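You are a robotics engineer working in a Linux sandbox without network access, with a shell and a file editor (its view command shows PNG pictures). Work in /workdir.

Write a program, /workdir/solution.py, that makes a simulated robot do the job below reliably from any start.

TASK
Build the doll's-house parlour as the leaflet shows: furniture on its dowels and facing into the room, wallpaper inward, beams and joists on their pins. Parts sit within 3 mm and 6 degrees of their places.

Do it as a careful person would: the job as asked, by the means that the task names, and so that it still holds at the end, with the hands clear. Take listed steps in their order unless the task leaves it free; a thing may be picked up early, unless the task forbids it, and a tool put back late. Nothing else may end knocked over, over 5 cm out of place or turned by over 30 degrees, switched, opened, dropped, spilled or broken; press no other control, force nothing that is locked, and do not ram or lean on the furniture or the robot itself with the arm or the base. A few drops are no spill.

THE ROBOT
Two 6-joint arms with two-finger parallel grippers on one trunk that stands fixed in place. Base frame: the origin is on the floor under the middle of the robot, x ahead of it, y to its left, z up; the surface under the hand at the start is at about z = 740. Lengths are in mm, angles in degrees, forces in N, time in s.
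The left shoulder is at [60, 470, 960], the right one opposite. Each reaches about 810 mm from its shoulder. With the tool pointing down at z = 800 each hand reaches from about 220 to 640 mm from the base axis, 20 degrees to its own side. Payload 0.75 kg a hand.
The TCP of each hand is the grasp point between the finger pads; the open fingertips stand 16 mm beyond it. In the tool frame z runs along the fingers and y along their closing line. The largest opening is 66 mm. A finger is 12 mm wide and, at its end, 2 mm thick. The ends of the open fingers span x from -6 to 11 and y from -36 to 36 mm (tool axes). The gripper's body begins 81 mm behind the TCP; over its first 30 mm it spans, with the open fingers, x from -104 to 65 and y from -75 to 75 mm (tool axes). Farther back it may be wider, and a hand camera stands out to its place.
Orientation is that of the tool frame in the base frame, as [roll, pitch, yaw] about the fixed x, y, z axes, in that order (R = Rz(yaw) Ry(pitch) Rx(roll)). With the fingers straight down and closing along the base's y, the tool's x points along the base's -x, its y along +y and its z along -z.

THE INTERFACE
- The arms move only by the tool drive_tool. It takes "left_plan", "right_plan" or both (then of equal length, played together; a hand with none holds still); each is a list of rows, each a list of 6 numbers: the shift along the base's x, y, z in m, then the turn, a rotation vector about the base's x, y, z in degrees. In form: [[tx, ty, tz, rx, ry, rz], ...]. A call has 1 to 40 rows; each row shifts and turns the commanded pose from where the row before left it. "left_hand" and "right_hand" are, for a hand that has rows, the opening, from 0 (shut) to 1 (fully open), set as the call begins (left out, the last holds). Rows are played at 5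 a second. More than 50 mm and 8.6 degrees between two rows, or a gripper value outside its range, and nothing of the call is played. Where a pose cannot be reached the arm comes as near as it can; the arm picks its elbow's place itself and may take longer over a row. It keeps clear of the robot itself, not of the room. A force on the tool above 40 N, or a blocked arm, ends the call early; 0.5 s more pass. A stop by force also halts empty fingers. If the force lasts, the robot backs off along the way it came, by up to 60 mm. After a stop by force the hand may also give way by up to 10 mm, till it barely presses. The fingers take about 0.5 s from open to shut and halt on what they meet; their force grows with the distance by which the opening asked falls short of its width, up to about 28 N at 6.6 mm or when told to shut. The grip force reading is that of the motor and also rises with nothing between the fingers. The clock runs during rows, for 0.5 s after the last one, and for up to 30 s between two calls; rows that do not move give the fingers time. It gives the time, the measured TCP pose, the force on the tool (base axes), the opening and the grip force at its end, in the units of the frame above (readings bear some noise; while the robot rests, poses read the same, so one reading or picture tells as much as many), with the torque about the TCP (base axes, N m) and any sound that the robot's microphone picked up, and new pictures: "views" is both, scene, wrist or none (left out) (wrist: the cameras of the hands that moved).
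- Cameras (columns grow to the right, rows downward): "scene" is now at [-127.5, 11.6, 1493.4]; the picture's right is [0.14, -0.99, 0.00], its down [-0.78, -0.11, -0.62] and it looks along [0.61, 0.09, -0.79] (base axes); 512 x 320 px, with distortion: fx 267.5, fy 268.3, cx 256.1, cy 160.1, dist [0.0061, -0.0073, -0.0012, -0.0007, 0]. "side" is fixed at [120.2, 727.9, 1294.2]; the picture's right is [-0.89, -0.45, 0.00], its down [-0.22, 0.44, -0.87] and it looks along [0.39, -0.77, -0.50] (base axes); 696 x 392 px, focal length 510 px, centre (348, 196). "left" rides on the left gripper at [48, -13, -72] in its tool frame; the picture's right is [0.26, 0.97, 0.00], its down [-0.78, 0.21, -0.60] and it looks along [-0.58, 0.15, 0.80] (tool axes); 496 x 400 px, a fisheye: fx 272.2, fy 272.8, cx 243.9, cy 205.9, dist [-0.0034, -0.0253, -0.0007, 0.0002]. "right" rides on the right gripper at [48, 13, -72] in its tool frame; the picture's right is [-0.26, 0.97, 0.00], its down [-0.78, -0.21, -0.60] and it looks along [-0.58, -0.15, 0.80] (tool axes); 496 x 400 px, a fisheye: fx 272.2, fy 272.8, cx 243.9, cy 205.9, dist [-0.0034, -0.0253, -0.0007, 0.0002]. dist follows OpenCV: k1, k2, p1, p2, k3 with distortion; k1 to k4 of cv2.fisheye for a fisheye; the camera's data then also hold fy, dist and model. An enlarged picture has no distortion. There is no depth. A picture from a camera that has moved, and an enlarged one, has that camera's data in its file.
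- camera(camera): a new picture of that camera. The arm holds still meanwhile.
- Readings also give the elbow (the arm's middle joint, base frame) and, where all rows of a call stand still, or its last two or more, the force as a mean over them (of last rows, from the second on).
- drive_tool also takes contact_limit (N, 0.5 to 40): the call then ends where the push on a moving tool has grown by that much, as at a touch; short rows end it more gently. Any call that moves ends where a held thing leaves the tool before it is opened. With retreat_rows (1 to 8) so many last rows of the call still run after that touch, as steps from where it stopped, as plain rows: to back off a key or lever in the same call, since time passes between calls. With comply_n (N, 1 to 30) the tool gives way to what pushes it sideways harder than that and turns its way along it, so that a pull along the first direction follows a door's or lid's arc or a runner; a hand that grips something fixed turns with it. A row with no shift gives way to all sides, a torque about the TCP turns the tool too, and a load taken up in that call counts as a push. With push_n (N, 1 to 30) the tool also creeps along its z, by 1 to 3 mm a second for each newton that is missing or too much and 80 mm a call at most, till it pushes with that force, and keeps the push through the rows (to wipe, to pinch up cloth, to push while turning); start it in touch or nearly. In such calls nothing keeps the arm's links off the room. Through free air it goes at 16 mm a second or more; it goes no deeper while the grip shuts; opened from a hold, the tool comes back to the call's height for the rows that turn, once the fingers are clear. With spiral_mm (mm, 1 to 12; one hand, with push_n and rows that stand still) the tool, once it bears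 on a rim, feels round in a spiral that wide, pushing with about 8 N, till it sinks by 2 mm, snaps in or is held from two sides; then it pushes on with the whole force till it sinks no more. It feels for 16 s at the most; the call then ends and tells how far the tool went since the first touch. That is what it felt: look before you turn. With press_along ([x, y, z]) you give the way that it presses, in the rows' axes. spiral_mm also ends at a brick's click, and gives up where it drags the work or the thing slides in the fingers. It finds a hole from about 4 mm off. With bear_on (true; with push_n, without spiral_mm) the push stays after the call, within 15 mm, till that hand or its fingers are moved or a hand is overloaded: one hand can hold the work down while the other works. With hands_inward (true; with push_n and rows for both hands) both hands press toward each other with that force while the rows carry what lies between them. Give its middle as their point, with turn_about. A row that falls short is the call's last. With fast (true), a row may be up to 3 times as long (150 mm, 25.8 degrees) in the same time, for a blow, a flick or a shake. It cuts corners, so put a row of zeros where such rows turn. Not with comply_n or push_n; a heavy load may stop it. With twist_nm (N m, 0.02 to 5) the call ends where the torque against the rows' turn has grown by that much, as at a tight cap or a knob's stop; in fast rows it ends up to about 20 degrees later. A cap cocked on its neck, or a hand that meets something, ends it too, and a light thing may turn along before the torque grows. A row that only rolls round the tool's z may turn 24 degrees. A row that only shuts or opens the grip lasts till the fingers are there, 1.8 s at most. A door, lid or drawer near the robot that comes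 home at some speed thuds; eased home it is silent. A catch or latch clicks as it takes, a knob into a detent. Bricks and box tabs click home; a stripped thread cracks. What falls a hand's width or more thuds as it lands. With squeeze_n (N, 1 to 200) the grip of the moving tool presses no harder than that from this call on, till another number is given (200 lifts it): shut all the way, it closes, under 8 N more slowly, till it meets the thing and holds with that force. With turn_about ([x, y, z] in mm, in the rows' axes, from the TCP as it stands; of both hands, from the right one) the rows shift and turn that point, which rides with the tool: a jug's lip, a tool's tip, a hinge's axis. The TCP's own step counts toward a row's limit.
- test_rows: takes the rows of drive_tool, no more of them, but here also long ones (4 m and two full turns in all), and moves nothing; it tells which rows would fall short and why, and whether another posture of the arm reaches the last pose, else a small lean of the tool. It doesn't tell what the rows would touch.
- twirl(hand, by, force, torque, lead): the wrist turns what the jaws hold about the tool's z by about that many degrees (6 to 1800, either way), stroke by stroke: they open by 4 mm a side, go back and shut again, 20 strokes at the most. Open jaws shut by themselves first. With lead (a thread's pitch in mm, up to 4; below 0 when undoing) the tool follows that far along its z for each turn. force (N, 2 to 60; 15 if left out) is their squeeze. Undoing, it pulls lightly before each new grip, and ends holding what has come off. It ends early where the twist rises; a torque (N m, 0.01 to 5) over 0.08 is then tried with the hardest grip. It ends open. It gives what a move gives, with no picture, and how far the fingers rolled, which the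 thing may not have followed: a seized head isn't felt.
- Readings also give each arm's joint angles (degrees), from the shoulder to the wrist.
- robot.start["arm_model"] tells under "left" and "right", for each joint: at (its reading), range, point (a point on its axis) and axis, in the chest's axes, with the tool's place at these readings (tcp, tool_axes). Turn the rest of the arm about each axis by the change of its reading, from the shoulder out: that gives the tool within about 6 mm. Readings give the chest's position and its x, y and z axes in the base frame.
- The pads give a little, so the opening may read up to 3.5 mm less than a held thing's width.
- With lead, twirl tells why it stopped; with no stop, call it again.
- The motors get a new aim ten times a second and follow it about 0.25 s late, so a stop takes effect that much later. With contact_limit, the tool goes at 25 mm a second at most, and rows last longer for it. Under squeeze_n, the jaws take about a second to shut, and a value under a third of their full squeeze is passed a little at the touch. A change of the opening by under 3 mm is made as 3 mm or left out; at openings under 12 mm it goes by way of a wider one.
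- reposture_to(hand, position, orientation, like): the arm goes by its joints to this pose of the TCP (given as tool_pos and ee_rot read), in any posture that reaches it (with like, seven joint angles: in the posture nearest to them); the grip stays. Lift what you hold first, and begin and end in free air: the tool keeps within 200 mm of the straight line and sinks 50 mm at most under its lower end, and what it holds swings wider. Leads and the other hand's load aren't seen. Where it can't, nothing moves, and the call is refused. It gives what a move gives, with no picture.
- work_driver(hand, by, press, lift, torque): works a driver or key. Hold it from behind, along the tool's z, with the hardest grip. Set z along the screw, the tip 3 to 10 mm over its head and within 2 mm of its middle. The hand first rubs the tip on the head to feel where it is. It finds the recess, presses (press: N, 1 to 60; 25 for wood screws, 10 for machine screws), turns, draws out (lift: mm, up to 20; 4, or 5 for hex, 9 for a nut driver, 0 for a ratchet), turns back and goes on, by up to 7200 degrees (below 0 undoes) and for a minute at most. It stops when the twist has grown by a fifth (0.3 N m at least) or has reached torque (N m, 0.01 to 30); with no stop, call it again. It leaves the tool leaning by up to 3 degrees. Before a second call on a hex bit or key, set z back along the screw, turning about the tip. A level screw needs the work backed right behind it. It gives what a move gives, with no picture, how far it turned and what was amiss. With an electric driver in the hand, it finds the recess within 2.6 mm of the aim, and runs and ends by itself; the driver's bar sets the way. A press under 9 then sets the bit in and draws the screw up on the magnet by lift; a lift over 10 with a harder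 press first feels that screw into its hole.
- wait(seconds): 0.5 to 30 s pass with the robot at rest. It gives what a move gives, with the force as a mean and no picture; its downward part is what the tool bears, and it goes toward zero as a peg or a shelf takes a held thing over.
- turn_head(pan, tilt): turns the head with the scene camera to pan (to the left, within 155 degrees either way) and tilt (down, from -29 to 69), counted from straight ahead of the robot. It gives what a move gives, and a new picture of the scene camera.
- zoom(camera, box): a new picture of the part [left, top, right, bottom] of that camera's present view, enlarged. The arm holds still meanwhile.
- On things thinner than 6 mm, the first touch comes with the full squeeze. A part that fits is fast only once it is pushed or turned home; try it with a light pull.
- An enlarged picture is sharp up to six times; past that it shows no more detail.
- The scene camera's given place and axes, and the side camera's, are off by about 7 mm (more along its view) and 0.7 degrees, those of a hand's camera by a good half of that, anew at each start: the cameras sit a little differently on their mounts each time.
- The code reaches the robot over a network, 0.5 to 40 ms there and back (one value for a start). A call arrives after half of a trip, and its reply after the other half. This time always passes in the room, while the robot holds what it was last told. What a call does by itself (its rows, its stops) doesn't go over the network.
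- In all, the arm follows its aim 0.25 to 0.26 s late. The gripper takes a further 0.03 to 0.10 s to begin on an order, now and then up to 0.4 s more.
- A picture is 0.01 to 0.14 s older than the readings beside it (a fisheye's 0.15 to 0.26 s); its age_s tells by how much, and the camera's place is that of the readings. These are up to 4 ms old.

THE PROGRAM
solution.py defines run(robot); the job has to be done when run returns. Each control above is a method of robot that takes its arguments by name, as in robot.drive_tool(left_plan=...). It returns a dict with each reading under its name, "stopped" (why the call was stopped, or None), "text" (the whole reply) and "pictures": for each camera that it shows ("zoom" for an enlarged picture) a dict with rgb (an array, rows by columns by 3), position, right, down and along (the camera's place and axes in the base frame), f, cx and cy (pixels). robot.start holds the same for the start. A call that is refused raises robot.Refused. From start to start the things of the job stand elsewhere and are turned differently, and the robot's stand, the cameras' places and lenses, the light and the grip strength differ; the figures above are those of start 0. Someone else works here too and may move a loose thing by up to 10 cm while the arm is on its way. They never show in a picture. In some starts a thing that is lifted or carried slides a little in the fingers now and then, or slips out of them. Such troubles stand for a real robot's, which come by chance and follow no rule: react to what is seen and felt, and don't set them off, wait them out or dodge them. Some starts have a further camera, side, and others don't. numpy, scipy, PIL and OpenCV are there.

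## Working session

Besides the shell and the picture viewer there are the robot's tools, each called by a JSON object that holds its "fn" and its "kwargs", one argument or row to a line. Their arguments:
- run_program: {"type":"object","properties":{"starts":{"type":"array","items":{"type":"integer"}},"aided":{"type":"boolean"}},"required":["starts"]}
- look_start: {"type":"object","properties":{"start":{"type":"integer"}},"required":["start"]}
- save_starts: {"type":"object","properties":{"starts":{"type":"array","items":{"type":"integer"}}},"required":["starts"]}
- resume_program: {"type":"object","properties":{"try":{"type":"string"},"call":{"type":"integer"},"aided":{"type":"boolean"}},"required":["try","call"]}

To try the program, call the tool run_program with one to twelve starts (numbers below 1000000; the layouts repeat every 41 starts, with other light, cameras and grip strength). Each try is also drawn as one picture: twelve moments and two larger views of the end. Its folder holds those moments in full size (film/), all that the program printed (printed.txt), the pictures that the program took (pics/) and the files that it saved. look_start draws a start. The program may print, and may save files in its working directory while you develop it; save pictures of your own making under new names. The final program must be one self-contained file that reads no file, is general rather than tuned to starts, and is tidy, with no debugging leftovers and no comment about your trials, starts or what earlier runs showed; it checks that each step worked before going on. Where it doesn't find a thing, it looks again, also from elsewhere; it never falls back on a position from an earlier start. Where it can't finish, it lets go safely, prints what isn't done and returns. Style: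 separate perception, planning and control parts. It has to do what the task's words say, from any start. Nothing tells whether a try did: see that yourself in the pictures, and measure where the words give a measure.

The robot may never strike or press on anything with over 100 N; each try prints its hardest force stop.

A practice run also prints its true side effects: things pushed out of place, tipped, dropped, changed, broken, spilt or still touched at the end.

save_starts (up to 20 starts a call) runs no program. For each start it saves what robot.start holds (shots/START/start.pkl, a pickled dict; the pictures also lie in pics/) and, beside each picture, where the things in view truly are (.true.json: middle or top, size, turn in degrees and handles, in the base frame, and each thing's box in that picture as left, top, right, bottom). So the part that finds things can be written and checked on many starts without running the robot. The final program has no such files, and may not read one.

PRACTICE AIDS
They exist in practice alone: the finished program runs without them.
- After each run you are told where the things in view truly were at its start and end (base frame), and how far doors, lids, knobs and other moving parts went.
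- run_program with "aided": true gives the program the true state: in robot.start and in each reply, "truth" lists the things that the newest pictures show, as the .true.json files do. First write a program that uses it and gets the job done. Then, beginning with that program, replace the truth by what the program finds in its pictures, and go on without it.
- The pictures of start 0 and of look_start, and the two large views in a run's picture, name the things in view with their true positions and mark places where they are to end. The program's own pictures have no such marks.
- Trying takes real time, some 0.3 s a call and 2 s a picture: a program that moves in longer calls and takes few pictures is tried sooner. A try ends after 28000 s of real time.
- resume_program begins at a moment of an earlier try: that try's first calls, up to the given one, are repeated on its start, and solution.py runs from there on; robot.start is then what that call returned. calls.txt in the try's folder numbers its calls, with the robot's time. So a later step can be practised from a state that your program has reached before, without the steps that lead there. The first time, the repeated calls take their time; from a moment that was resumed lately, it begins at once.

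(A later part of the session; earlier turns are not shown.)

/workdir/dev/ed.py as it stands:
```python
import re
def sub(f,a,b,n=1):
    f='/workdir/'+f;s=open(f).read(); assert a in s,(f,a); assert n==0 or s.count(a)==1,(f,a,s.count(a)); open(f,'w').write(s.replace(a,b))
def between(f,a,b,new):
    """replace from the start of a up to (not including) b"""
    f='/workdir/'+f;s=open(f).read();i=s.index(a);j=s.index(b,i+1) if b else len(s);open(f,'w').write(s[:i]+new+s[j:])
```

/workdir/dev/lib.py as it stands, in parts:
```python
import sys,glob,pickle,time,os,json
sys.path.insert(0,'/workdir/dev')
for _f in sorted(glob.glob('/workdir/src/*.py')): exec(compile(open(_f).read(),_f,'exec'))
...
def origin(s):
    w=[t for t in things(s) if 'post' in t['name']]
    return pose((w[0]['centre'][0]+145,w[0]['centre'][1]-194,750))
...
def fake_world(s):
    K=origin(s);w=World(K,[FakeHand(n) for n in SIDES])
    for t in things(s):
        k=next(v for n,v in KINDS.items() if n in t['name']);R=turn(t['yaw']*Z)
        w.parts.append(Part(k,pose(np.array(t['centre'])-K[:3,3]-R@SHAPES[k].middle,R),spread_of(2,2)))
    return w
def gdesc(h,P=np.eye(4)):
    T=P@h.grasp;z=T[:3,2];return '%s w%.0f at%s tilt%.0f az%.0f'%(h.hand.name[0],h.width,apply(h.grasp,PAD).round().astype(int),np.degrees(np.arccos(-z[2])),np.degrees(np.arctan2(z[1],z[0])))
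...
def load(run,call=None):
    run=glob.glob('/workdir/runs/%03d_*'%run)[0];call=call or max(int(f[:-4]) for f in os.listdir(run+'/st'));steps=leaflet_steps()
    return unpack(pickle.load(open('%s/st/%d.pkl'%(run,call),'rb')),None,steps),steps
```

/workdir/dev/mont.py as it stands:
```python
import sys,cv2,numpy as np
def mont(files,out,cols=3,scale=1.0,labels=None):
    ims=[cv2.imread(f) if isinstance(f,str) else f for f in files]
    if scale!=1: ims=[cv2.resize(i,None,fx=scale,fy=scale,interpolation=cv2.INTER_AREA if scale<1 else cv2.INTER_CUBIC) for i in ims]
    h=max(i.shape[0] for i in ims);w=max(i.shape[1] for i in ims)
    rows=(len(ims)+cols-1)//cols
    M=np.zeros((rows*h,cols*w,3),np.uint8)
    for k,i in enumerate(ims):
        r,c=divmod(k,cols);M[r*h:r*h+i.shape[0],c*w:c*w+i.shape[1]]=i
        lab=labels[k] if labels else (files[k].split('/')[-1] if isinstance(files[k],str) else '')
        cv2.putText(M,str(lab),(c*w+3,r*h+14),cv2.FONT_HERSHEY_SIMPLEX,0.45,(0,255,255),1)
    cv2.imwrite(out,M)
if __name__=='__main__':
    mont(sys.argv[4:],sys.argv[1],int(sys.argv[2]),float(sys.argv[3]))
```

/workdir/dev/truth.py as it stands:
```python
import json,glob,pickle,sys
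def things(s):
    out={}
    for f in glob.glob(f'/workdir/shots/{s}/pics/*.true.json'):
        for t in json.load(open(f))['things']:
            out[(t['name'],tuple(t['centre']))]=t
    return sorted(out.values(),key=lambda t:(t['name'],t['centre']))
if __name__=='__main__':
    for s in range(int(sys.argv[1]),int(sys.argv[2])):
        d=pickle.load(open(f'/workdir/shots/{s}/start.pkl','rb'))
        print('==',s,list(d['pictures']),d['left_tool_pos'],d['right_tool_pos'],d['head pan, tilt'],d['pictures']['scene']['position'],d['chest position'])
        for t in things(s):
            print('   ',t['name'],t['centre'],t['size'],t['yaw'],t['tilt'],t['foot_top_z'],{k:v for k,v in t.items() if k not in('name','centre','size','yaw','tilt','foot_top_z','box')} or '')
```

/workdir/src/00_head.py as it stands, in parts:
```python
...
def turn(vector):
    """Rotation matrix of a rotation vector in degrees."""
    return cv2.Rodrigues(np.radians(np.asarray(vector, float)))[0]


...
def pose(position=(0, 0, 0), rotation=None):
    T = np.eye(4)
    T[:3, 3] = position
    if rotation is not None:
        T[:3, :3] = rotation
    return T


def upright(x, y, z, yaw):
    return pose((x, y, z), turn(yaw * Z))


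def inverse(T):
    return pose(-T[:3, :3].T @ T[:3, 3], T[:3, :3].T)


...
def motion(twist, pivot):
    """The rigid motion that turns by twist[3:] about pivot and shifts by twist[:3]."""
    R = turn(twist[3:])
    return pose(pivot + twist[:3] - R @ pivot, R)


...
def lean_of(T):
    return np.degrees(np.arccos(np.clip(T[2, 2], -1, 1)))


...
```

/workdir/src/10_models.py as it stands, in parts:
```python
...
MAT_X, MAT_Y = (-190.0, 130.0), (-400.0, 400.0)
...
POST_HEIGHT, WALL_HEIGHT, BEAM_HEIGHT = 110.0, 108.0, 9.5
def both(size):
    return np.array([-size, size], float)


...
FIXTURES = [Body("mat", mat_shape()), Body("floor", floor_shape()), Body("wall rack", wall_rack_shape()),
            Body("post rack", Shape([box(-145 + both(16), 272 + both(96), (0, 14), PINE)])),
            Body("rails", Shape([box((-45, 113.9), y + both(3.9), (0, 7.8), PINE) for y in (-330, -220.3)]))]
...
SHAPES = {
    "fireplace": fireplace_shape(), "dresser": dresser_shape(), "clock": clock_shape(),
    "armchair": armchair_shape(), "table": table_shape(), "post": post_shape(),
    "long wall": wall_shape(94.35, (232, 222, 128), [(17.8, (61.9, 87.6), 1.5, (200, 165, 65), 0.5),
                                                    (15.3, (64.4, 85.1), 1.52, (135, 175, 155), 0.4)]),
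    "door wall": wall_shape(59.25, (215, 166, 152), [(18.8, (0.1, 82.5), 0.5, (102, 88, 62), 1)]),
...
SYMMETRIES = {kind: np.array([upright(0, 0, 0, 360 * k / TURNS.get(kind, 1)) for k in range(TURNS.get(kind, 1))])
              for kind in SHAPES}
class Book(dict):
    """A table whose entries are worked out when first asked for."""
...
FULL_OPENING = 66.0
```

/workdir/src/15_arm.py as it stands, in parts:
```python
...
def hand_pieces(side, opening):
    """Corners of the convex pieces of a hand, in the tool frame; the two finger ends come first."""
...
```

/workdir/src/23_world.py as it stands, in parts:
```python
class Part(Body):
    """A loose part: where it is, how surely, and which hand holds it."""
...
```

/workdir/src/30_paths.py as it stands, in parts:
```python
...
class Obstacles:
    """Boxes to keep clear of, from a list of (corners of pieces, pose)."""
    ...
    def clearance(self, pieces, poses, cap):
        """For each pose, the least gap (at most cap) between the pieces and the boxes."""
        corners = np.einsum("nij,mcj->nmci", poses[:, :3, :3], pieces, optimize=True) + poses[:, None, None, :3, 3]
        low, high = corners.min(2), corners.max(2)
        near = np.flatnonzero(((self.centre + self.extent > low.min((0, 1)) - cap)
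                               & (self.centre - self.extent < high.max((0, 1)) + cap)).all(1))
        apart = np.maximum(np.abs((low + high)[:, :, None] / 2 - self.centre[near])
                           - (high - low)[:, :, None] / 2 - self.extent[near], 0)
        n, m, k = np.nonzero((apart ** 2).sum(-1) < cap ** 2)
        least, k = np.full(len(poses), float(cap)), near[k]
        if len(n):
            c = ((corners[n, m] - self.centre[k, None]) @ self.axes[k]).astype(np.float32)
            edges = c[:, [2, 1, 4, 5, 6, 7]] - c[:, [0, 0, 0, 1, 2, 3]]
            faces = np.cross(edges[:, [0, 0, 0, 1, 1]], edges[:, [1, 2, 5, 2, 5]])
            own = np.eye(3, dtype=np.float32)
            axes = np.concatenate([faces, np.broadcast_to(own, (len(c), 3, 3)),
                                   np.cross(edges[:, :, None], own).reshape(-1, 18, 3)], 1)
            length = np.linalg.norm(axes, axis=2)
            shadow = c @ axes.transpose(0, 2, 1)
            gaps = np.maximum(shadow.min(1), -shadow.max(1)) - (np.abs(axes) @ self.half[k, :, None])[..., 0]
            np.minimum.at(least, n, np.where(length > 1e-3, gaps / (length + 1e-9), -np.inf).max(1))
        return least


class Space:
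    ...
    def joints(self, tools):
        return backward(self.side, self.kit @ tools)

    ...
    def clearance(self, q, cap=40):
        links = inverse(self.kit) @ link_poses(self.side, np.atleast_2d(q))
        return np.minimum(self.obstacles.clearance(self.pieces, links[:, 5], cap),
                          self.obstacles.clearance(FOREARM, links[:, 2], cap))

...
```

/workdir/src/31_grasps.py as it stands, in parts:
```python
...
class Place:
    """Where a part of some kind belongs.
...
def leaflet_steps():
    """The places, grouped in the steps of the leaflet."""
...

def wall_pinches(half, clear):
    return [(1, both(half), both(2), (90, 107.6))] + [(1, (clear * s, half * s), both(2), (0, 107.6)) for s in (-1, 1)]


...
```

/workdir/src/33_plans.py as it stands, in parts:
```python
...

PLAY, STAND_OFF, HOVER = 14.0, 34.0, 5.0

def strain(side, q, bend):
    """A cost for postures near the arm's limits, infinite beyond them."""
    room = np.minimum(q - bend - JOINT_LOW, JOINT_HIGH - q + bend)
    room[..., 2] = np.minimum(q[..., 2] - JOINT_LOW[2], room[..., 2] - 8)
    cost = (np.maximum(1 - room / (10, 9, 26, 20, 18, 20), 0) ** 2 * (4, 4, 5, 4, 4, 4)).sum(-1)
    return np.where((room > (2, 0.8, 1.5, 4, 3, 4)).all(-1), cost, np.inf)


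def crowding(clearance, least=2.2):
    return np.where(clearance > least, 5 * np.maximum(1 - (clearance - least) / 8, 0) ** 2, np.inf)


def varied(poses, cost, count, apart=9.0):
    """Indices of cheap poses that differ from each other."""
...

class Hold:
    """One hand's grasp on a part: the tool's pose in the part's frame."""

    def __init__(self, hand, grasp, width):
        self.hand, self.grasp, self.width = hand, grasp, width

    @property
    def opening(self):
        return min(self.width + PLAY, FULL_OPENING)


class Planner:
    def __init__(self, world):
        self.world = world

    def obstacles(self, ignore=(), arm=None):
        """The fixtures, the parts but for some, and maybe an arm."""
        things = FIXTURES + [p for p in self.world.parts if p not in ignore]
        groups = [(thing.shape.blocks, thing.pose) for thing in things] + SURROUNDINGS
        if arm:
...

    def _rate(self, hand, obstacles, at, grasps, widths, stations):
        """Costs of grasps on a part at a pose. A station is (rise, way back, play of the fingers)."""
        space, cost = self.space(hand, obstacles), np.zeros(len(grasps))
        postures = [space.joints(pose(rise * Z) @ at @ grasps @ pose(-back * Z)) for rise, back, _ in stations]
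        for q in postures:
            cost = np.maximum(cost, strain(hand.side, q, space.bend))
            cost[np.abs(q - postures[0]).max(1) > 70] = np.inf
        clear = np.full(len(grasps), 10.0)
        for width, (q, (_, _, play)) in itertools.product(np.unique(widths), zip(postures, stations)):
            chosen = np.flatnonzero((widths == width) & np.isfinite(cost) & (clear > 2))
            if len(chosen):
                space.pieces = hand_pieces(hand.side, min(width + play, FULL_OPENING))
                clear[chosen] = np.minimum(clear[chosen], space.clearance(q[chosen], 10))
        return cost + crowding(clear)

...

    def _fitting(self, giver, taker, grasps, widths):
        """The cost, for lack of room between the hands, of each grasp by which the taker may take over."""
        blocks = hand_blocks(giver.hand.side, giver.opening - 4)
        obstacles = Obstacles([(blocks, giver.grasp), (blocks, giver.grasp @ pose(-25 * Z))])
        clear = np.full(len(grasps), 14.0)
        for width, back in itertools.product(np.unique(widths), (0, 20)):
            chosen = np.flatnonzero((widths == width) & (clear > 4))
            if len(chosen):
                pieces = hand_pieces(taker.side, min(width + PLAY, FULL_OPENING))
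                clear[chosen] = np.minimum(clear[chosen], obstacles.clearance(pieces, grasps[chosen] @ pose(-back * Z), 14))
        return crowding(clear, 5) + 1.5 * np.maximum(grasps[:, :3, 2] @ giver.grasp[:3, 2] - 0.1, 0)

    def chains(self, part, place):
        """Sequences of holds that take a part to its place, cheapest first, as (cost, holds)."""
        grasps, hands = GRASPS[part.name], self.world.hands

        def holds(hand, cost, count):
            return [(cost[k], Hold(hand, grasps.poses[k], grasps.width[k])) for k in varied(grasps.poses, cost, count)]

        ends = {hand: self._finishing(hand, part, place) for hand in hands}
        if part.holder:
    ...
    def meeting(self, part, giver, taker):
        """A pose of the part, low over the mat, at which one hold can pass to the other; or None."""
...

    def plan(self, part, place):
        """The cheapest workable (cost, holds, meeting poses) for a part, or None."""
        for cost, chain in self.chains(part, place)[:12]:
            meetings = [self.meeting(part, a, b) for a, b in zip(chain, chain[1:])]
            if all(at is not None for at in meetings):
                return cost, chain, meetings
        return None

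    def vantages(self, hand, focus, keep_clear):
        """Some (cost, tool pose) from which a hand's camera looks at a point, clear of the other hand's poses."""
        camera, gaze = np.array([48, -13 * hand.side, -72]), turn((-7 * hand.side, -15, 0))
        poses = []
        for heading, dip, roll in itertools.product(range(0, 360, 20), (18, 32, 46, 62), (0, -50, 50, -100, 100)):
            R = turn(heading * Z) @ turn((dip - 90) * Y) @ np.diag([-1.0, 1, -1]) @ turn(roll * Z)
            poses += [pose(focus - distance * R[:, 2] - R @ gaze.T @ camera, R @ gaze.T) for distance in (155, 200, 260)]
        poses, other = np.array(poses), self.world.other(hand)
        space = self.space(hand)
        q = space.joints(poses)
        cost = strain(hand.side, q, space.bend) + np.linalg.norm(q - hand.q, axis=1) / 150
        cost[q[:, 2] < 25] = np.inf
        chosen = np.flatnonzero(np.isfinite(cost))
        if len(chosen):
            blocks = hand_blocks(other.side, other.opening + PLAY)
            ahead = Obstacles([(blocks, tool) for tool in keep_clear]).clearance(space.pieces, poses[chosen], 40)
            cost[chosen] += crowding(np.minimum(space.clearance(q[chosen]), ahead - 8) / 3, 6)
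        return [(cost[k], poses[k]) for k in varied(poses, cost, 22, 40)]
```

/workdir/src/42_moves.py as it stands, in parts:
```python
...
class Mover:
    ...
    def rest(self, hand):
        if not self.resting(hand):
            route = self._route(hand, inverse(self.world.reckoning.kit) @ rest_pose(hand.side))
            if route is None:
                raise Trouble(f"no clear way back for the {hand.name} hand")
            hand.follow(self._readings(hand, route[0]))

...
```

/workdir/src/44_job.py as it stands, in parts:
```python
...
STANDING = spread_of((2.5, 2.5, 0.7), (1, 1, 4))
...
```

```bash
cd /workdir; cat > /tmp/e.py <<'E'
import sys;sys.path.insert(0,'/workdir/dev')
from ed import *
f='src/31_grasps.py'
between(f,'def wall_pinches',None,'''class Pinch:
    """A block of a part, in some frame, on whose two faces across one axis the pads can bear."""

    def __init__(self, axis, xs, ys, zs, frame=None, cost=0.0):
        self.axis, self.spans, self.cost = axis, np.sort([xs, ys, zs], axis=1), cost
        self.frame = np.eye(4) if frame is None else frame


def by_faces(xs, ys, zs, axes=(0, 1)):
    return [Pinch(axis, xs, ys, zs) for axis in axes]


def by_corners(xs, ys, zs):
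    """Pinches on two opposite upright edges of a block."""
    angle, half = np.degrees(np.arctan2(np.ptp(ys), np.ptp(xs))), np.hypot(np.ptp(xs), np.ptp(ys)) / 2
    return [Pinch(0, both(half), both(2.5), zs, upright(np.mean(xs), np.mean(ys), 0, yaw), 2.5) for yaw in both(angle)]


def by_pin(x, radius, zs):
    return [Pinch(0, both(radius), both(radius), zs, upright(x, 0, 0, yaw), 3.0) for yaw in range(15, 180, 15)]


def wall_pinches(half, clear):
    return [Pinch(1, both(half), both(2), (90, 107.6))] + [Pinch(1, (clear * s, half * s), both(2), (0, 107.6)) for s in (-1, 1)]


PINCHES = {
    "clock": [p for block in ((both(9.9), both(6.8), (64.4, 84.9)), (both(7.4), (-5.2, 6.2), (22, 64.4)))
              for p in by_faces(*block) + by_corners(*block)],
    "fireplace": by_faces(both(26), (-4.9, 8.9), (8.2, 48.2), [0]) + by_corners(both(26), (-4.9, 8.9), (8.2, 48.2))
                 + by_faces(both(28), both(8.95), (48.2, 51.8))
                 + [Pinch(1, (16 * s, 26 * s), (-4.9, 8.9), (8.2, 48.2)) for s in (-1, 1)],
    "dresser": [Pinch(0, both(23), (-1.8, 8.9), (36, 79)), Pinch(1, both(23), (-1.8, 8.9), (36, 76)),
                Pinch(1, both(23), (-4.85, 8.9), (76.2, 78.9))] + by_faces(both(23), both(8.9), (0, 36))
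               + by_corners(both(23), (-1.8, 8.9), (36, 76)) + by_corners(both(23), both(8.9), (0, 36)),
    "armchair": [Pinch(0, both(16.8), both(15), (0, 27)), Pinch(0, both(16.8), (9.7, 15.3), (20, 43)),
                 Pinch(1, both(16), (9.2, 15.8), (28, 43))],
    "table": [Pinch(0, both(21), both(3), (26, 33)), Pinch(0, both(13.65), both(3), (0, 7.9)),
              Pinch(2, (8, 20), both(8), (26, 33))],
    "post": [Pinch(0, both(8.75), both(8.75), (0, POST_HEIGHT))],
    "long wall": wall_pinches(94.3, 64), "door wall": wall_pinches(59.2, 29), "window wall": wall_pinches(59.2, 29),
    "beam": by_faces((0, 108.8), both(9), (0, BEAM_HEIGHT), (1, 2)) + by_pin(36, 2.35, (BEAM_HEIGHT, BEAM_HEIGHT + 8.8)),
    "joist": by_faces((0, 74), both(6.5), (0, 8.7), (1, 2))}

PAD = np.array([3.0, 0, 6.5])
PAD_POINTS = np.array([(x, 0, z) for x in np.linspace(-1, 8, 7) for z in np.linspace(-0.5, 13.5, 10)])


class Grasps:
    """The ways to hold a kind of part: tool poses in its frame, their widths and a cost for weakness.

    Grasps of one family differ only by a symmetry of the part.
    """

    def __init__(self, kind):
        self.own = Obstacles([(SHAPES[kind].blocks, np.eye(4))])
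        poses, width, cost = (np.concatenate(c) for c in zip(*map(self._on_block, PINCHES[kind])))
        copies = len(SYMMETRIES[kind])
        self.poses = (SYMMETRIES[kind][:, None] @ poses).reshape(-1, 4, 4)
        self.width, self.cost, self.families = np.tile(width, copies), np.tile(cost, copies), len(poses)

    def _on_block(self, pinch):
        axis, spans, width = pinch.axis, pinch.spans, np.ptp(pinch.spans[pinch.axis])
        closing, across, tiny = np.eye(3)[axis], np.eye(3)[axis - 1], np.ptp(spans, axis=1).max() < 10
        steps = [[span.mean()] if k == axis else
                 np.linspace(*span + (3, -3), int(np.clip(np.ptp(span) / 7, 1, 8)) * 2 - 1) if np.ptp(span) > 13 else
                 span.mean() + (np.arange(-8, 8.1, 2) if tiny else np.array([-7.5, -3.5, 0, 3.5, 7.5])) for k, span in enumerate(spans)]
        turns = [np.c_[np.cross(y, z), y, z] for y in (closing, -closing)
                 for z in [turn(angle * closing) @ across for angle in range(0, 360, 10)]]
        poses = np.array([pose(spot - R @ PAD, R) for spot in itertools.product(*steps) for R in turns])
        pads = PAD_POINTS @ poses[:, :3, :3].transpose(0, 2, 1) + poses[:, None, :3, 3]
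        bears = ((pads > spans[:, 0] - 0.3) & (pads < spans[:, 1] + 0.3)).all(2)
        count = bears.sum(1) + 1e-9
        spread = np.linalg.norm(PAD_POINTS - (bears @ PAD_POINTS / count[:, None])[:, None], axis=2)
        strength = (spread * bears).sum(1) / count
        good = (count > 9.5) & (strength > 1.7) if tiny else (count > 13) & (strength > 2.3)
        poses, cost = pinch.frame @ poses[good], (pinch.cost + 0.8 * (5 - strength) + 1.5 * (1 - count / len(PAD_POINTS)))[good]
        fingers = hand_pieces(1, width + 1)[:4]
        palm = np.vstack([hand_pieces(side, 0)[4:] for side in (-1, 1)])
        free = self.own.clearance(palm, poses, 10) > 8
        for nudge in ((1.5, 0, 1.5), (-1.5, 0, 0), (0, 0, -12)):
            free[free] = self.own.clearance(fingers, poses[free] @ pose(nudge), 1) > 0.2
        return poses[free], np.full(free.sum(), width), cost[free]


GRASPS = Book(Grasps)
''')
f='src/33_plans.py'
between(f,'class Hold:','class Planner:','''def skewing(angle):
    """The turn of the tool by which the pads meet a thin part askew."""
    return motion(np.r_[0, 0, 0, angle * X], PAD)


def leaning(angle):
    """The turn of a wall about its foot."""
    return pose(rotation=turn(angle * X))


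def taking(tools):
    """The stations, as (tool poses, play of the fingers), of picking a part up."""
    return ([(tools @ pose(-back * Z), PLAY) for back in (0, 14, STAND_OFF)]
            + [(pose(14 * Z) @ tools, 0), (pose(LIFT * Z) @ tools @ pose(-4 * Z), 0)])


def leaving(tools, early, top):
    """The stations of lowering a part from top to early above its seat, and letting it go."""
    return ([(pose((early + up) * Z) @ tools @ pose(-back * Z), 7) for up, back in ((0, 0), (1, 14), (3, 28))]
            + [(pose(rise * Z) @ tools, 0) for rise in ((early + top) / 2, top)])


class Hold:
    """One hand's grasp on a part: the tool's pose in the part's frame, and its skew as the fingers shut."""

    def __init__(self, hand, grasp, width, skew=0.0):
        self.hand, self.grasp, self.width, self.skew = hand, grasp, width, skew

    @property
    def opening(self):
        return min(self.width + PLAY, FULL_OPENING)


class Landing:
    """How a held part is set: its final pose and how early it is let go.

    A wall at the edge of reach enters its slots leaning, and is then held askew.
    """

    def __init__(self, cost, seat, early, skew, lean):
        self.cost, self.seat, self.early, self.skew, self.lean = cost, seat, early, skew, lean


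class Plan:
    """The holds that take a part to a place, and its poses where they change."""

    def __init__(self, cost, place, holds, meetings=()):
        self.cost, self.place, self.holds, self.meetings = cost, place, holds, meetings


''')
sub(f,'PLAY, STAND_OFF, HOVER = 14.0, 34.0, 5.0','PLAY, STAND_OFF, LIFT, HOVER = 14.0, 34.0, 28.0, 5.0\nSKEWS = [angle * way for angle in (6, 11, 15, 19, 23) for way in (1, -1)]')
between(f,'    def _rate(','    def _fitting(','''    def _rate(self, hand, obstacles, widths, stations):
        """The cost of each of some ways for a hand, given their stations."""
        space, cost, postures = self.space(hand, obstacles), np.zeros(len(widths)), []
        for tools, _ in stations:
            alive, q = np.isfinite(cost), np.zeros((len(widths), 6))
            q[alive] = space.joints(tools[alive])
            postures.append(q)
            cost[alive] = np.maximum(cost[alive], strain(hand.side, q[alive], space.bend))
            cost[np.abs(q - postures[0]).max(1) > 70] = np.inf
        clear = np.full(len(widths), 10.0)
        for width, (q, (_, play)) in itertools.product(np.unique(widths), zip(postures, stations)):
            chosen = np.flatnonzero((widths == width) & np.isfinite(cost) & (clear > 2))
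            if len(chosen):
                space.pieces = hand_pieces(hand.side, min(width + play, FULL_OPENING))
                clear[chosen] = np.minimum(clear[chosen], space.clearance(q[chosen], 10))
        return cost + crowding(clear)

    @staticmethod
    def _cheapest(count, variants, rate):
        """For each of some grasps, the least cost among some (extra cost, variant), and that variant."""
        cost, best = np.full(count, np.inf), np.zeros((count,) + np.shape(variants[0][1]))
        for extra, variant in variants:
            chosen = np.flatnonzero(cost > extra + 1)
            rated = rate(chosen, variant) + extra
            better = chosen[rated < cost[chosen]]
            cost[chosen], best[better] = np.minimum(cost[chosen], rated), variant
        return cost, best

    def _askew(self, hand, obstacles, part, at, grasps, widths, skew, stations):
        cost = self._rate(hand, obstacles, widths, stations(at @ grasps @ skewing(skew)))
        alive = np.flatnonzero(np.isfinite(cost) & (skew != 0))
        if len(alive):
            pieces = hand_pieces(hand.side, widths[0] + PLAY)
            cost[alive[GRASPS[part.name].own.clearance(pieces, grasps[alive] @ skewing(skew), 4) < 3]] = np.inf
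        return cost

    def picking(self, hand, part, awkward):
        """The cost of each grasp for picking a part up where it is, and its skew."""
        grasps, obstacles = GRASPS[part.name], self.obstacles([part])
        variants = [(0, 0)] + [(2 + abs(skew) / 5, skew) for skew in SKEWS if awkward and part.name in WALLS]
        cost, skews = self._cheapest(len(grasps.poses), variants, lambda k, skew: self._askew(
            hand, obstacles, part, part.pose, grasps.poses[k], grasps.width[k], skew, taking))
        return cost + 0.6 * grasps.cost + 0.012 * np.linalg.norm(grasps.poses[:, :3, 3] - part.shape.middle, axis=1), skews

    def setting(self, hand, part, place, grasps, widths, awkward):
        """For grasps on a part: the cost of setting it in its place, and its (early, skew, lean)."""
        obstacles, top = self.obstacles([part]), place.entry + HOVER + 3
        earlies = [((early > 0) * (2 + 2 * early / max(place.early, 1)), early)
                   for early in np.unique(place.early * np.array([0, 0.35, 0.65, 1]))]
        cost, how = self._cheapest(len(grasps), [(extra, (early, 0, 0)) for extra, early in earlies], lambda k, way: self._rate(
            hand, obstacles, widths[k], leaving(place.pose @ grasps[k], way[0], top)))
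        if awkward and part.name in WALLS and not np.isfinite(cost).any():
            cost, how = self._cheapest(
                len(grasps), [(extra + abs(skew) / 5, (early, skew, 0)) for extra, early in earlies for skew in SKEWS],
                lambda k, way: self._askew(hand, obstacles, part, place.pose, grasps[k], widths[k], way[1],
                                           lambda tools: leaving(tools, way[0], place.entry - 8)))
            entering, how[:, 2] = self._cheapest(len(grasps), [(abs(lean) / 4, lean) for lean in SKEWS], lambda k, lean: self._rate(
                hand, obstacles, widths[k], [(pose(rise * Z) @ place.pose @ leaning(lean) @ grasps[k], 0) for rise in (top + 5, place.entry - 4)]))
            cost += entering / 2
        pads = (grasps @ np.r_[PAD, 1])[:, :3]
        lever = np.linalg.norm(np.cross(pads * (1, 1, 0), Z) * grasps[:, :3, 1], axis=1)
        return cost + 0.035 * lever + 0.008 * np.linalg.norm(pads - part.shape.middle, axis=1), how

    def _finishing(self, hand, part, place, awkward):
        """The cost of each listed grasp for the last stage, with the part turned whichever way suits."""
        grasps = GRASPS[part.name]
        cost = self.setting(hand, part, place, grasps.poses, grasps.width, awkward)[0].reshape(-1, grasps.families)
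        return np.tile(cost.min(0), len(cost)) + grasps.cost

    def landing(self, part, place, awkward):
        """How the hand that holds a part can set it in a place; or None."""
        turns = SYMMETRIES[part.name]
        cost, how = self.setting(part.holder, part, place, turns @ inverse(part.grip), np.full(len(turns), part.width), awkward)
        best = cost.argmin()
        return Landing(cost[best], place.pose @ turns[best], *how[best]) if np.isfinite(cost[best]) else None

''')
between(f,'    def chains(','        lasts = ','''    def _chains(self, part, picks, ends):
        """Sequences of holds that take a part to its place, cheapest first, as (cost, holds)."""
        grasps, hands = GRASPS[part.name], self.world.hands

        def holds(hand, cost, count, skews=np.zeros(len(grasps.poses))):
            return [(cost[k], Hold(hand, grasps.poses[k], grasps.width[k], skews[k])) for k in varied(grasps.poses, cost, count)]

        if part.holder:
            found, firsts = [], [(0, Hold(part.holder, inverse(part.grip), part.width))]
        else:
            found = [(cost, [hold]) for hand in hands for cost, hold in holds(hand, picks[hand][0] + ends[hand], 3, picks[hand][1])]
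            firsts = [entry for hand in hands for entry in holds(hand, picks[hand][0] + 0.4 * grasps.cost, 14, picks[hand][1])]
''')
between(f,'    def plan(','    def vantages(','''    def _parkings(self, part):
        """Free poses on the mat, within reach of both hands, in which a part can rest."""
        shape, turns = part.shape, RESTING_TURNS[part.name]
        turns = turns[(turns[:, 2, 2] > 0.9) | (np.arange(len(turns)) % 3 == 0)]
        obstacles = Obstacles([(thing.shape.blocks, thing.pose) for thing in FIXTURES[1:] + self.world.parts if thing is not part])
        poses = []
        for R, side in itertools.product(turns, (-1, 1)):
            spots = np.array([(x, side * y, 0) for y in range(0, 330, 40) for x in (-140, -160, -120)])
            at = np.array([pose(spot - (R @ shape.middle) * (1, 1, 0) - (shape.points @ R[2]).min() * Z, R) for spot in spots])
            free = (obstacles.clearance(shape.blocks, at, 20) > 18) & ((at[:, 0, :3] @ shape.points.T).min(1) + at[:, 0, 3] > MAT_X[0] + 6)
            poses += list(at[free][[0, 3, 6][:(free.sum() + 2) // 3]][1 if side > 0 else 0:][:2])
        return np.array(poses).reshape(-1, 4, 4)

    def _by_parking(self, part, picks, ends):
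        """A plan that sets a part down where it can be taken again by a better grasp; or None."""
        grasps, obstacles, poses = GRASPS[part.name], self.obstacles([part]), self._parkings(part)

        def legs(hand, tools, widths, cost, stations):
            rated = self._rate(hand, obstacles, np.tile(widths, len(poses)), stations((poses[:, None] @ tools).reshape(-1, 4, 4)))
            return rated.reshape(len(poses), -1) + cost

        onward, options = 30 + 6.0 * (poses[:, 2, 2] < 0.9) + np.abs(poses[:, 1, 3]) / 30, []
        for hand in self.world.hands:
            k = varied(grasps.poses, ends[hand], 50, 7)
            if len(k) and len(poses):
                onward = np.minimum(onward, legs(hand, grasps.poses[k], grasps.width[k], ends[hand][k] + 0.6 * grasps.cost[k], taking).min(1))
        for hand in [part.holder] if part.holder else self.world.hands:
            if part.holder:
                tools, widths, cost = inverse(part.grip)[None], np.array([part.width]), 0
            else:
                k = varied(grasps.poses, picks[hand][0] + 0.6 * grasps.cost, 40, 7)
                tools, widths, cost = grasps.poses[k], grasps.width[k], (picks[hand][0] + 0.6 * grasps.cost)[k]
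            if len(tools) and len(poses):
                total = legs(hand, tools, widths, cost, lambda at: leaving(at, 0, HOVER + 3)) + onward[:, None] + 5 + 1.5 * (poses[:, 2, 2, None] < 0.9)
                spot, best = np.unravel_index(total.argmin(), total.shape)
                options.append(Plan(total.min(), Place(part.name, poses[spot], 0), [Hold(hand, tools[best], widths[best])]))
        return min((plan for plan in options if np.isfinite(plan.cost)), key=lambda plan: plan.cost, default=None)

    def plan(self, part, place):
        """The cheapest workable plan that brings a part to its place, or nearer to that; or None."""
        best = None
        for awkward in (False, True) if part.name in WALLS else (False,):
            picks = {hand: self.picking(hand, part, awkward) for hand in self.world.hands if not part.holder}
            ends = {hand: self._finishing(hand, part, place, awkward and not any_end) for hand in self.world.hands}
            any_end = any(np.isfinite(cost).any() for cost in ends.values())
            for cost, holds in self._chains(part, picks, ends)[:12]:
                meetings = [self.meeting(part, a, b) for a, b in zip(holds, holds[1:])]
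                if all(at is not None for at in meetings):
                    best = Plan(cost, place, holds, meetings)
                    break
            if best and best.cost < 14:
                return best
        parked = None if part.name in WALLS else self._by_parking(part, picks, ends)
        return min(filter(None, (best, parked)), key=lambda plan: plan.cost, default=None)

''')
E
python /tmp/e.py; cat > dev/p1.py <<'E'
from lib import *
def world_of(s):
    w=fake_world(s);f='/workdir/dev/worlds/%d.pkl'%s
    if os.path.exists(f): w.parts=[Part(k,T,STANDING) for k,T in pickle.load(open(f,'rb'))]
    return w
def hd(h,P): return gdesc(h,P)+(' skew%d'%h.skew if h.skew else '')
if __name__=='__main__':
  only=[a for a in sys.argv[1:] if not a.isdigit()]
  for s in [int(a) for a in sys.argv[1:] if a.isdigit()]:
    w=world_of(s);pl=Planner(w);print('start',s,origin(s)[:2,3],flush=True)
    for step in leaflet_steps():
        for place in step:
            t=time.time();cands=[p for p in w.parts if p.name==place.kind and not p.place][:2];p=cands[0]
            for leg in range(3):
                if only and not any(o in place.kind for o in only): break
                opts=[(pl.plan(p,place),p) for p in cands];ok=[o for o in opts if o[0]]
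                if not ok:
                    print(' ',place.kind,'FAIL',[np.isfinite(pl.picking(h,p,True)[0]).sum() for h in w.hands],[np.isfinite(pl._finishing(h,p,place,True)).sum() for h in w.hands],flush=True);break
                P,p=min(ok,key=lambda o:o[0].cost);ch=P.holds;at=p.pose;cands=[p]
                p.holder=ch[-1].hand;p.grip=inverse(ch[-1].grasp);p.width=ch[-1].width;L=pl.landing(p,P.place,True);p.holder=None
                if P.cost>7 or only or leg: print(' %-11s %.1f'%(place.kind,P.cost),hd(ch[0],at),'|',len(ch),'|',gdesc(ch[-1],L.seat),'e%d s%d l%d'%(L.early,L.skew,L.lean),'' if P.place is place else 'PARK %s lean %d'%(L.seat[:2,3].round(),lean_of(L.seat)),'%.0fs'%(time.time()-t),flush=True)
                if P.place is place: break
                p.pose=L.seat
            p.pose=place.pose;p.place=place;place.part=p
E
cd dev; export OMP_NUM_THREADS=1; (python p1.py 7 14 > /tmp/a.txt 2>&1 &  python p1.py 9 17 > /tmp/b.txt 2>&1; wait); cat /tmp/a.txt /tmp/b.txt
```

```text
start 7 [610. -30.]
 fireplace   11.7 r w54 at[ 1 -1 32] tilt60 az78 | 1 | r w54 at[ 1 -1 32] tilt60 az15 e0 s0 l0  1s
 dresser     14.1 r w18 at[ 4  0 29] tilt0 az-118 | 1 | r w18 at[ 4  0 29] tilt0 az-110 e0 s0 l0 PARK [-140.  -80.] lean 0 2s
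 dresser     9.5 l w47 at[-1  0 73] tilt70 az-33 | 1 | l w47 at[-1  0 73] tilt70 az-13 e0 s0 l0  2s
 long wall   25.7 l w4 at[-83   0  97] tilt50 az-91 skew-19 | 2 | r w4 at[83  0 97] tilt70 az90 e40 s-15 l19  3s
Traceback (most recent call last):
  File "/workdir/dev/p1.py", line 16, in <module>
    opts=[(pl.plan(p,place),p) for p in cands];ok=[o for o in opts if o[0]]
           ~~~~~~~^^^^^^^^^
  File "/workdir/src/33_plans.py", line 294, in plan
    picks = {hand: self.picking(hand, part, awkward) for hand in self.world.hands if not part.holder}
                   ~~~~~~~~~~~~^^^^^^^^^^^^^^^^^^^^^
  File "/workdir/src/33_plans.py", line 144, in picking
    grasps, obstacles = GRASPS[part.name], self.obstacles([part])
                        ~~~~~~^^^^^^^^^^^
  File "/workdir/src/10_models.py", line 159, in __missing__
    self[key] = self.make(key)
                ~~~~~~~~~^^^^^
  File "/workdir/src/31_grasps.py", line 99, in __init__
    poses, width, cost = (np.concatenate(c) for c in zip(*map(self._on_block, PINCHES[kind])))
                                                     ~~~^^^^^^^^^^^^^^^^^^^^^^^^^^^^^^^^^^^^^
  File "/workdir/src/31_grasps.py", line 124, in _on_block
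    free[free] = self.own.clearance(fingers, poses[free] @ pose(nudge), 1) > 0.2
                 ~~~~~~~~~~~~~~~~~~^^^^^^^^^^^^^^^^^^^^^^^^^^^^^^^^^^^^^^^
  File "/workdir/src/30_paths.py", line 27, in clearance
    near = np.flatnonzero(((self.centre + self.extent > low.min((0, 1)) - cap)
                                                        ~~~~~~~^^^^^^^^
ValueError: zero-size array to reduction operation minimum which has no identity
start 9 [610.  20.]
 fireplace   36.8 r w56 at[ 0  0 50] tilt60 az27 | 1 | r w56 at[ 0  0 50] tilt60 az-0 e0 s0 l0 PARK [-140.    0.] lean 0 1s
 fireplace   36.1 l w52 at[ 0 -2 24] tilt60 az-0 | 1 | l w52 at[ 0 -2 24] tilt60 az-26 e0 s0 l0 PARK [-140.    0.] lean 0 2s
 fireplace   36.1 l w52 at[ 0 -2 24] tilt60 az-26 | 1 | l w52 at[ 0 -2 24] tilt60 az-26 e0 s0 l0 PARK [-140.    0.] lean 0 3s
 dresser     2.3 l w46 at[ 0  4 72] tilt60 az-90 | 1 | l w46 at[ 0  4 72] tilt60 az0 e0 s0 l0  3s
 clock       8.1 r w19 at[ 0  0 43] tilt50 az38 | 1 | r w19 at[ 0  0 43] tilt50 az38 e0 s0 l0  1s
 long wall   24.2 l w4 at[-83   0  97] tilt60 az-90 skew-19 | 1 | l w4 at[-83   0  97] tilt60 az-90 e40 s-19 l19  3s
Traceback (most recent call last):
  File "/workdir/dev/p1.py", line 16, in <module>
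    opts=[(pl.plan(p,place),p) for p in cands];ok=[o for o in opts if o[0]]
           ~~~~~~~^^^^^^^^^
  File "/workdir/src/33_plans.py", line 294, in plan
    picks = {hand: self.picking(hand, part, awkward) for hand in self.world.hands if not part.holder}
                   ~~~~~~~~~~~~^^^^^^^^^^^^^^^^^^^^^
  File "/workdir/src/33_plans.py", line 144, in picking
    grasps, obstacles = GRASPS[part.name], self.obstacles([part])
                        ~~~~~~^^^^^^^^^^^
  File "/workdir/src/10_models.py", line 159, in __missing__
    self[key] = self.make(key)
                ~~~~~~~~~^^^^^
  File "/workdir/src/31_grasps.py", line 99, in __init__
    poses, width, cost = (np.concatenate(c) for c in zip(*map(self._on_block, PINCHES[kind])))
                                                     ~~~^^^^^^^^^^^^^^^^^^^^^^^^^^^^^^^^^^^^^
  File "/workdir/src/31_grasps.py", line 124, in _on_block
    free[free] = self.own.clearance(fingers, poses[free] @ pose(nudge), 1) > 0.2
                 ~~~~~~~~~~~~~~~~~~^^^^^^^^^^^^^^^^^^^^^^^^^^^^^^^^^^^^^^^
  File "/workdir/src/30_paths.py", line 27, in clearance
    near = np.flatnonzero(((self.centre + self.extent > low.min((0, 1)) - cap)
                                                        ~~~~~~~^^^^^^^^
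ValueError: zero-size array to reduction operation minimum which has no identity
```

```bash
cd /workdir; cat > /tmp/e.py <<'E'
import sys;sys.path.insert(0,'/workdir/dev')
from ed import *
sub('src/30_paths.py','''        corners = np.einsum("nij,mcj->nmci", poses''','''        if not len(poses):
            return np.zeros(0)
        corners = np.einsum("nij,mcj->nmci", poses''')
sub('src/31_grasps.py','''                 + [Pinch(1, (16 * s, 26 * s), (-4.9, 8.9), (8.2, 48.2)) for s in (-1, 1)],''','''                 + [Pinch(1, (16 * s, 26 * s), (-4.9, 8.9), (8.2, 48.2)) for s in (-1, 1)]
                 + [p for xs in ((-26, -16), (16, 26)) for p in by_corners(xs, (-4.9, 8.9), (8.2, 38.2))],''')
sub('src/33_plans.py','parked = None if part.name in WALLS else','parked = None if part.name in WALLS or not any_end else')
E
python /tmp/e.py; cd dev; cat > t.py <<'E'
from lib import *
g=GRASPS['beam'];k=np.flatnonzero(g.width[:g.families]<5);print(len(k),g.families)
P=g.poses[k];az=np.degrees(np.arctan2(P[:,1,2],P[:,0,2])).round();ti=np.degrees(np.arccos(-P[:,2,2])).round()
for a in np.unique(az): print(a,sorted(set(ti[az==a].astype(int).tolist())),g.cost[k][az==a].min().round(1))
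g=GRASPS['fireplace'];print(np.unique(g.width.round(),return_counts=True))
E
python t.py
```

```text
28 4990
-105.0 [80] 6.8
-75.0 [80] 6.8
-0.0 [0, 10, 20, 30, 40] 6.7
75.0 [80] 6.8
105.0 [80] 6.8
180.0 [10, 20, 30, 40, 60] 6.6
(array([14., 17., 18., 52., 54., 56.]), array([ 500,  236, 3288,   88, 1060,  608]))
```

```bash
cd /workdir; cat > /tmp/e.py <<'E'
import sys;sys.path.insert(0,'/workdir/dev')
from ed import *
f='src/31_grasps.py'
sub(f,'range(15, 180, 15)]','range(-45, 46, 15)]')
sub(f,'np.arange(-8, 8.1, 2) if tiny','np.arange(-7.5, 8, 1.25) if tiny')
sub(f,'(count > 9.5) & (strength > 1.7) if tiny','(count > 7.5) & (strength > 1.5) if tiny')
sub(f,'poses[free] @ pose(nudge), 1) > 0.2','poses[free] @ pose(np.array(nudge) * (0.6 if tiny else 1)), 1) > 0.2')
E
python /tmp/e.py; cd dev; python t.py;export OMP_NUM_THREADS=1; (python p1.py 7 14 21 3 8 > /tmp/a.txt 2>&1 &  python p1.py 9 17 11 25 2 > /tmp/b.txt 2>&1; wait); cat /tmp/a.txt /tmp/b.txt
```

```text
234 5196
-90.0 [0, 10, 20, 30, 40, 50, 60, 70, 80, 90] 6.3
90.0 [10, 20, 30, 40, 50, 60, 70, 80, 90] 6.5
(array([14., 17., 18., 52., 54., 56.]), array([ 500,  236, 3288,   88, 1060,  608]))
start 7 [610. -30.]
 fireplace   10.3 r w17 at[24  0 27] tilt60 az117 | 1 | r w17 at[24  0 27] tilt60 az54 e0 s0 l0  1s
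 dresser     14.1 r w18 at[ 4  0 29] tilt0 az-118 | 1 | r w18 at[ 4  0 29] tilt0 az-110 e0 s0 l0 PARK [-140.  -80.] lean 0 2s
 dresser     9.5 l w47 at[-1  0 73] tilt70 az-33 | 1 | l w47 at[-1  0 73] tilt70 az-13 e0 s0 l0  2s
 long wall   25.7 l w4 at[-83   0  97] tilt50 az-91 skew-19 | 2 | r w4 at[83  0 97] tilt70 az90 e40 s-15 l19  3s
 beam        19.6 r w5 at[36 -5 21] tilt60 az-1 | 1 | r w5 at[36 -5 21] tilt60 az0 e0 s0 l0  3s
 beam        11.1 r w5 at[-36  -4  21] tilt30 az-1 | 2 | l w10 at[10  0  5] tilt90 az-20 e0 s0 l0  1s
 joist       8.0 r w13 at[37  0 12] tilt60 az89 | 1 | r w13 at[37  0 12] tilt60 az-0 e0 s0 l0  3s
start 14 [560.  20.]
 fireplace   12.7 r w56 at[ 0  0 50] tilt60 az-66 | 1 | r w56 at[ 0  0 50] tilt60 az116 e0 s0 l0 PARK [-140.    0.] lean 0 1s
 fireplace   6.2 l w56 at[ 0  0 50] tilt60 az-64 | 1 | l w56 at[ 0  0 50] tilt60 az0 e0 s0 l0  1s
 long wall   17.2 l w4 at[-83   0  97] tilt71 az-93 skew-15 | 1 | l w4 at[-83   0  97] tilt70 az-90 e40 s0 l0  1s
 beam        13.3 r w18 at[-40   0   8] tilt7 az93 | 2 | l w5 at[36  1 19] tilt70 az-0 e0 s0 l0  2s
 beam        10.7 r w5 at[36  0 21] tilt30 az-1 | 2 | l w10 at[-10   0   5] tilt90 az-0 e0 s0 l0  1s
 joist       8.2 r w13 at[37  0 12] tilt40 az90 | 2 | l w13 at[-8  0  4] tilt50 az-0 e0 s0 l0  4s
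start 21 [560.  20.]
 fireplace   11.2 r w14 at[24  2 20] tilt40 az-54 | 2 | l w17 at[-24   0  23] tilt40 az-54 e0 s0 l0  1s
 dresser     9.4 r w18 at[ 0  0 26] tilt70 az-27 | 2 | l w46 at[ 0  0 76] tilt50 az0 e0 s0 l0  1s
 long wall   16.3 l w4 at[-83   0  97] tilt70 az-90 skew-11 | 1 | l w4 at[-83   0  97] tilt70 az-90 e40 s0 l0  2s
 beam        13.8 r w18 at[40  0 12] tilt40 az90 | 2 | l w5 at[-36  -1  19] tilt70 az-0 e0 s0 l0  3s
 beam        10.7 r w5 at[36  0 21] tilt30 az0 | 2 | l w10 at[-10   0   5] tilt90 az-0 e0 s0 l0  1s
 joist       8.1 r w13 at[37  0 12] tilt40 az90 | 2 | l w13 at[-8  0  4] tilt50 az-0 e0 s0 l0  5s
start 3 [ 460. -130.]
start 8 [460.  20.]
start 9 [610.  20.]
 fireplace   19.2 r w18 at[-11   0  50] tilt60 az117 | 1 | r w18 at[-11   0  50] tilt30 az77 e0 s0 l0 PARK [-154.   65.] lean 89 2s
 fireplace   11.1 l w17 at[-24   0  27] tilt45 az32 | 1 | l w17 at[-24   0  27] tilt60 az-54 e0 s0 l0  2s
 dresser     2.3 l w46 at[ 0  4 72] tilt60 az-90 | 1 | l w46 at[ 0  4 72] tilt60 az0 e0 s0 l0  3s
 clock       8.1 r w19 at[ 0  0 43] tilt50 az38 | 1 | r w19 at[ 0  0 43] tilt50 az38 e0 s0 l0  1s
 long wall   24.2 l w4 at[-83   0  97] tilt60 az-90 skew-19 | 1 | l w4 at[-83   0  97] tilt60 az-90 e40 s-19 l19  3s
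 beam        18.5 r w5 at[-36   0  21] tilt30 az-0 | 2 | l w5 at[36  5 19] tilt70 az-0 e0 s0 l0  3s
 beam        10.8 r w5 at[36  0 21] tilt30 az0 | 2 | l w10 at[-10   0   5] tilt90 az-0 e0 s0 l0  1s
 joist       8.1 r w13 at[37  0 12] tilt40 az90 | 2 | l w13 at[-8  0  4] tilt50 az-0 e0 s0 l0  3s
start 17 [ 560. -130.]
 dresser     10.9 r w46 at[ 0 11 65] tilt20 az69 | 3 | r w46 at[ 0  4 72] tilt60 az0 e0 s0 l0  2s
 long wall   14.6 l w4 at[-83   0  97] tilt60 az-90 skew-6 | 2 | r w4 at[39  0 99] tilt70 az90 e40 s0 l0  1s
 beam        8.2 r w18 at[25  0 12] tilt50 az90 | 1 | r w18 at[25  0 12] tilt50 az90 e0 s0 l0  2s
 beam        10.8 r w5 at[36 -1 21] tilt10 az-1 | 2 | l w10 at[-10   0   5] tilt90 az-40 e0 s0 l0  1s
start 11 [560. -30.]
 fireplace   13.8 r w56 at[ 0  0 50] tilt40 az5 | 3 | r w56 at[ 0  0 50] tilt60 az0 e0 s0 l0  1s
 dresser     12.3 r w46 at[ 0 -6 26] tilt20 az-71 | 2 | l w46 at[ 0  0 76] tilt50 az0 e0 s0 l0  1s
 long wall   17.0 l w4 at[-13   0  99] tilt50 az-91 skew6 | 2 | r w4 at[ 83   0 105] tilt80 az90 e40 s0 l0  1s
 beam        13.8 r w18 at[84  0  8] tilt60 az90 | 1 | r w18 at[84  0  8] tilt60 az90 e0 s0 l0  3s
 beam        10.7 r w5 at[-36   0  21] tilt30 az-1 | 2 | l w10 at[10  0  5] tilt90 az-20 e0 s0 l0  1s
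start 25 [560. -80.]
 dresser     12.0 r w46 at[ 0 -4 76] tilt10 az83 | 1 | r w46 at[ 0 -4 76] tilt80 az0 e0 s0 l0  1s
 long wall   16.0 l w4 at[-79   0  90] tilt50 az-93 skew-6 | 2 | r w4 at[65  0 99] tilt70 az90 e40 s0 l0  1s
 beam        10.6 r w18 at[76  0 12] tilt50 az90 | 1 | r w18 at[76  0 12] tilt50 az90 e0 s0 l0  2s
 beam        10.7 r w5 at[-36   0  21] tilt30 az-1 | 2 | l w10 at[10  0  5] tilt90 az-20 e0 s0 l0  1s
start 2 [460. -30.]
 dresser     8.0 r w46 at[ 0 -6  7] tilt0 az174 | 2 | l w18 at[ 4  0 25] tilt30 az-90 e0 s0 l0  2s
```

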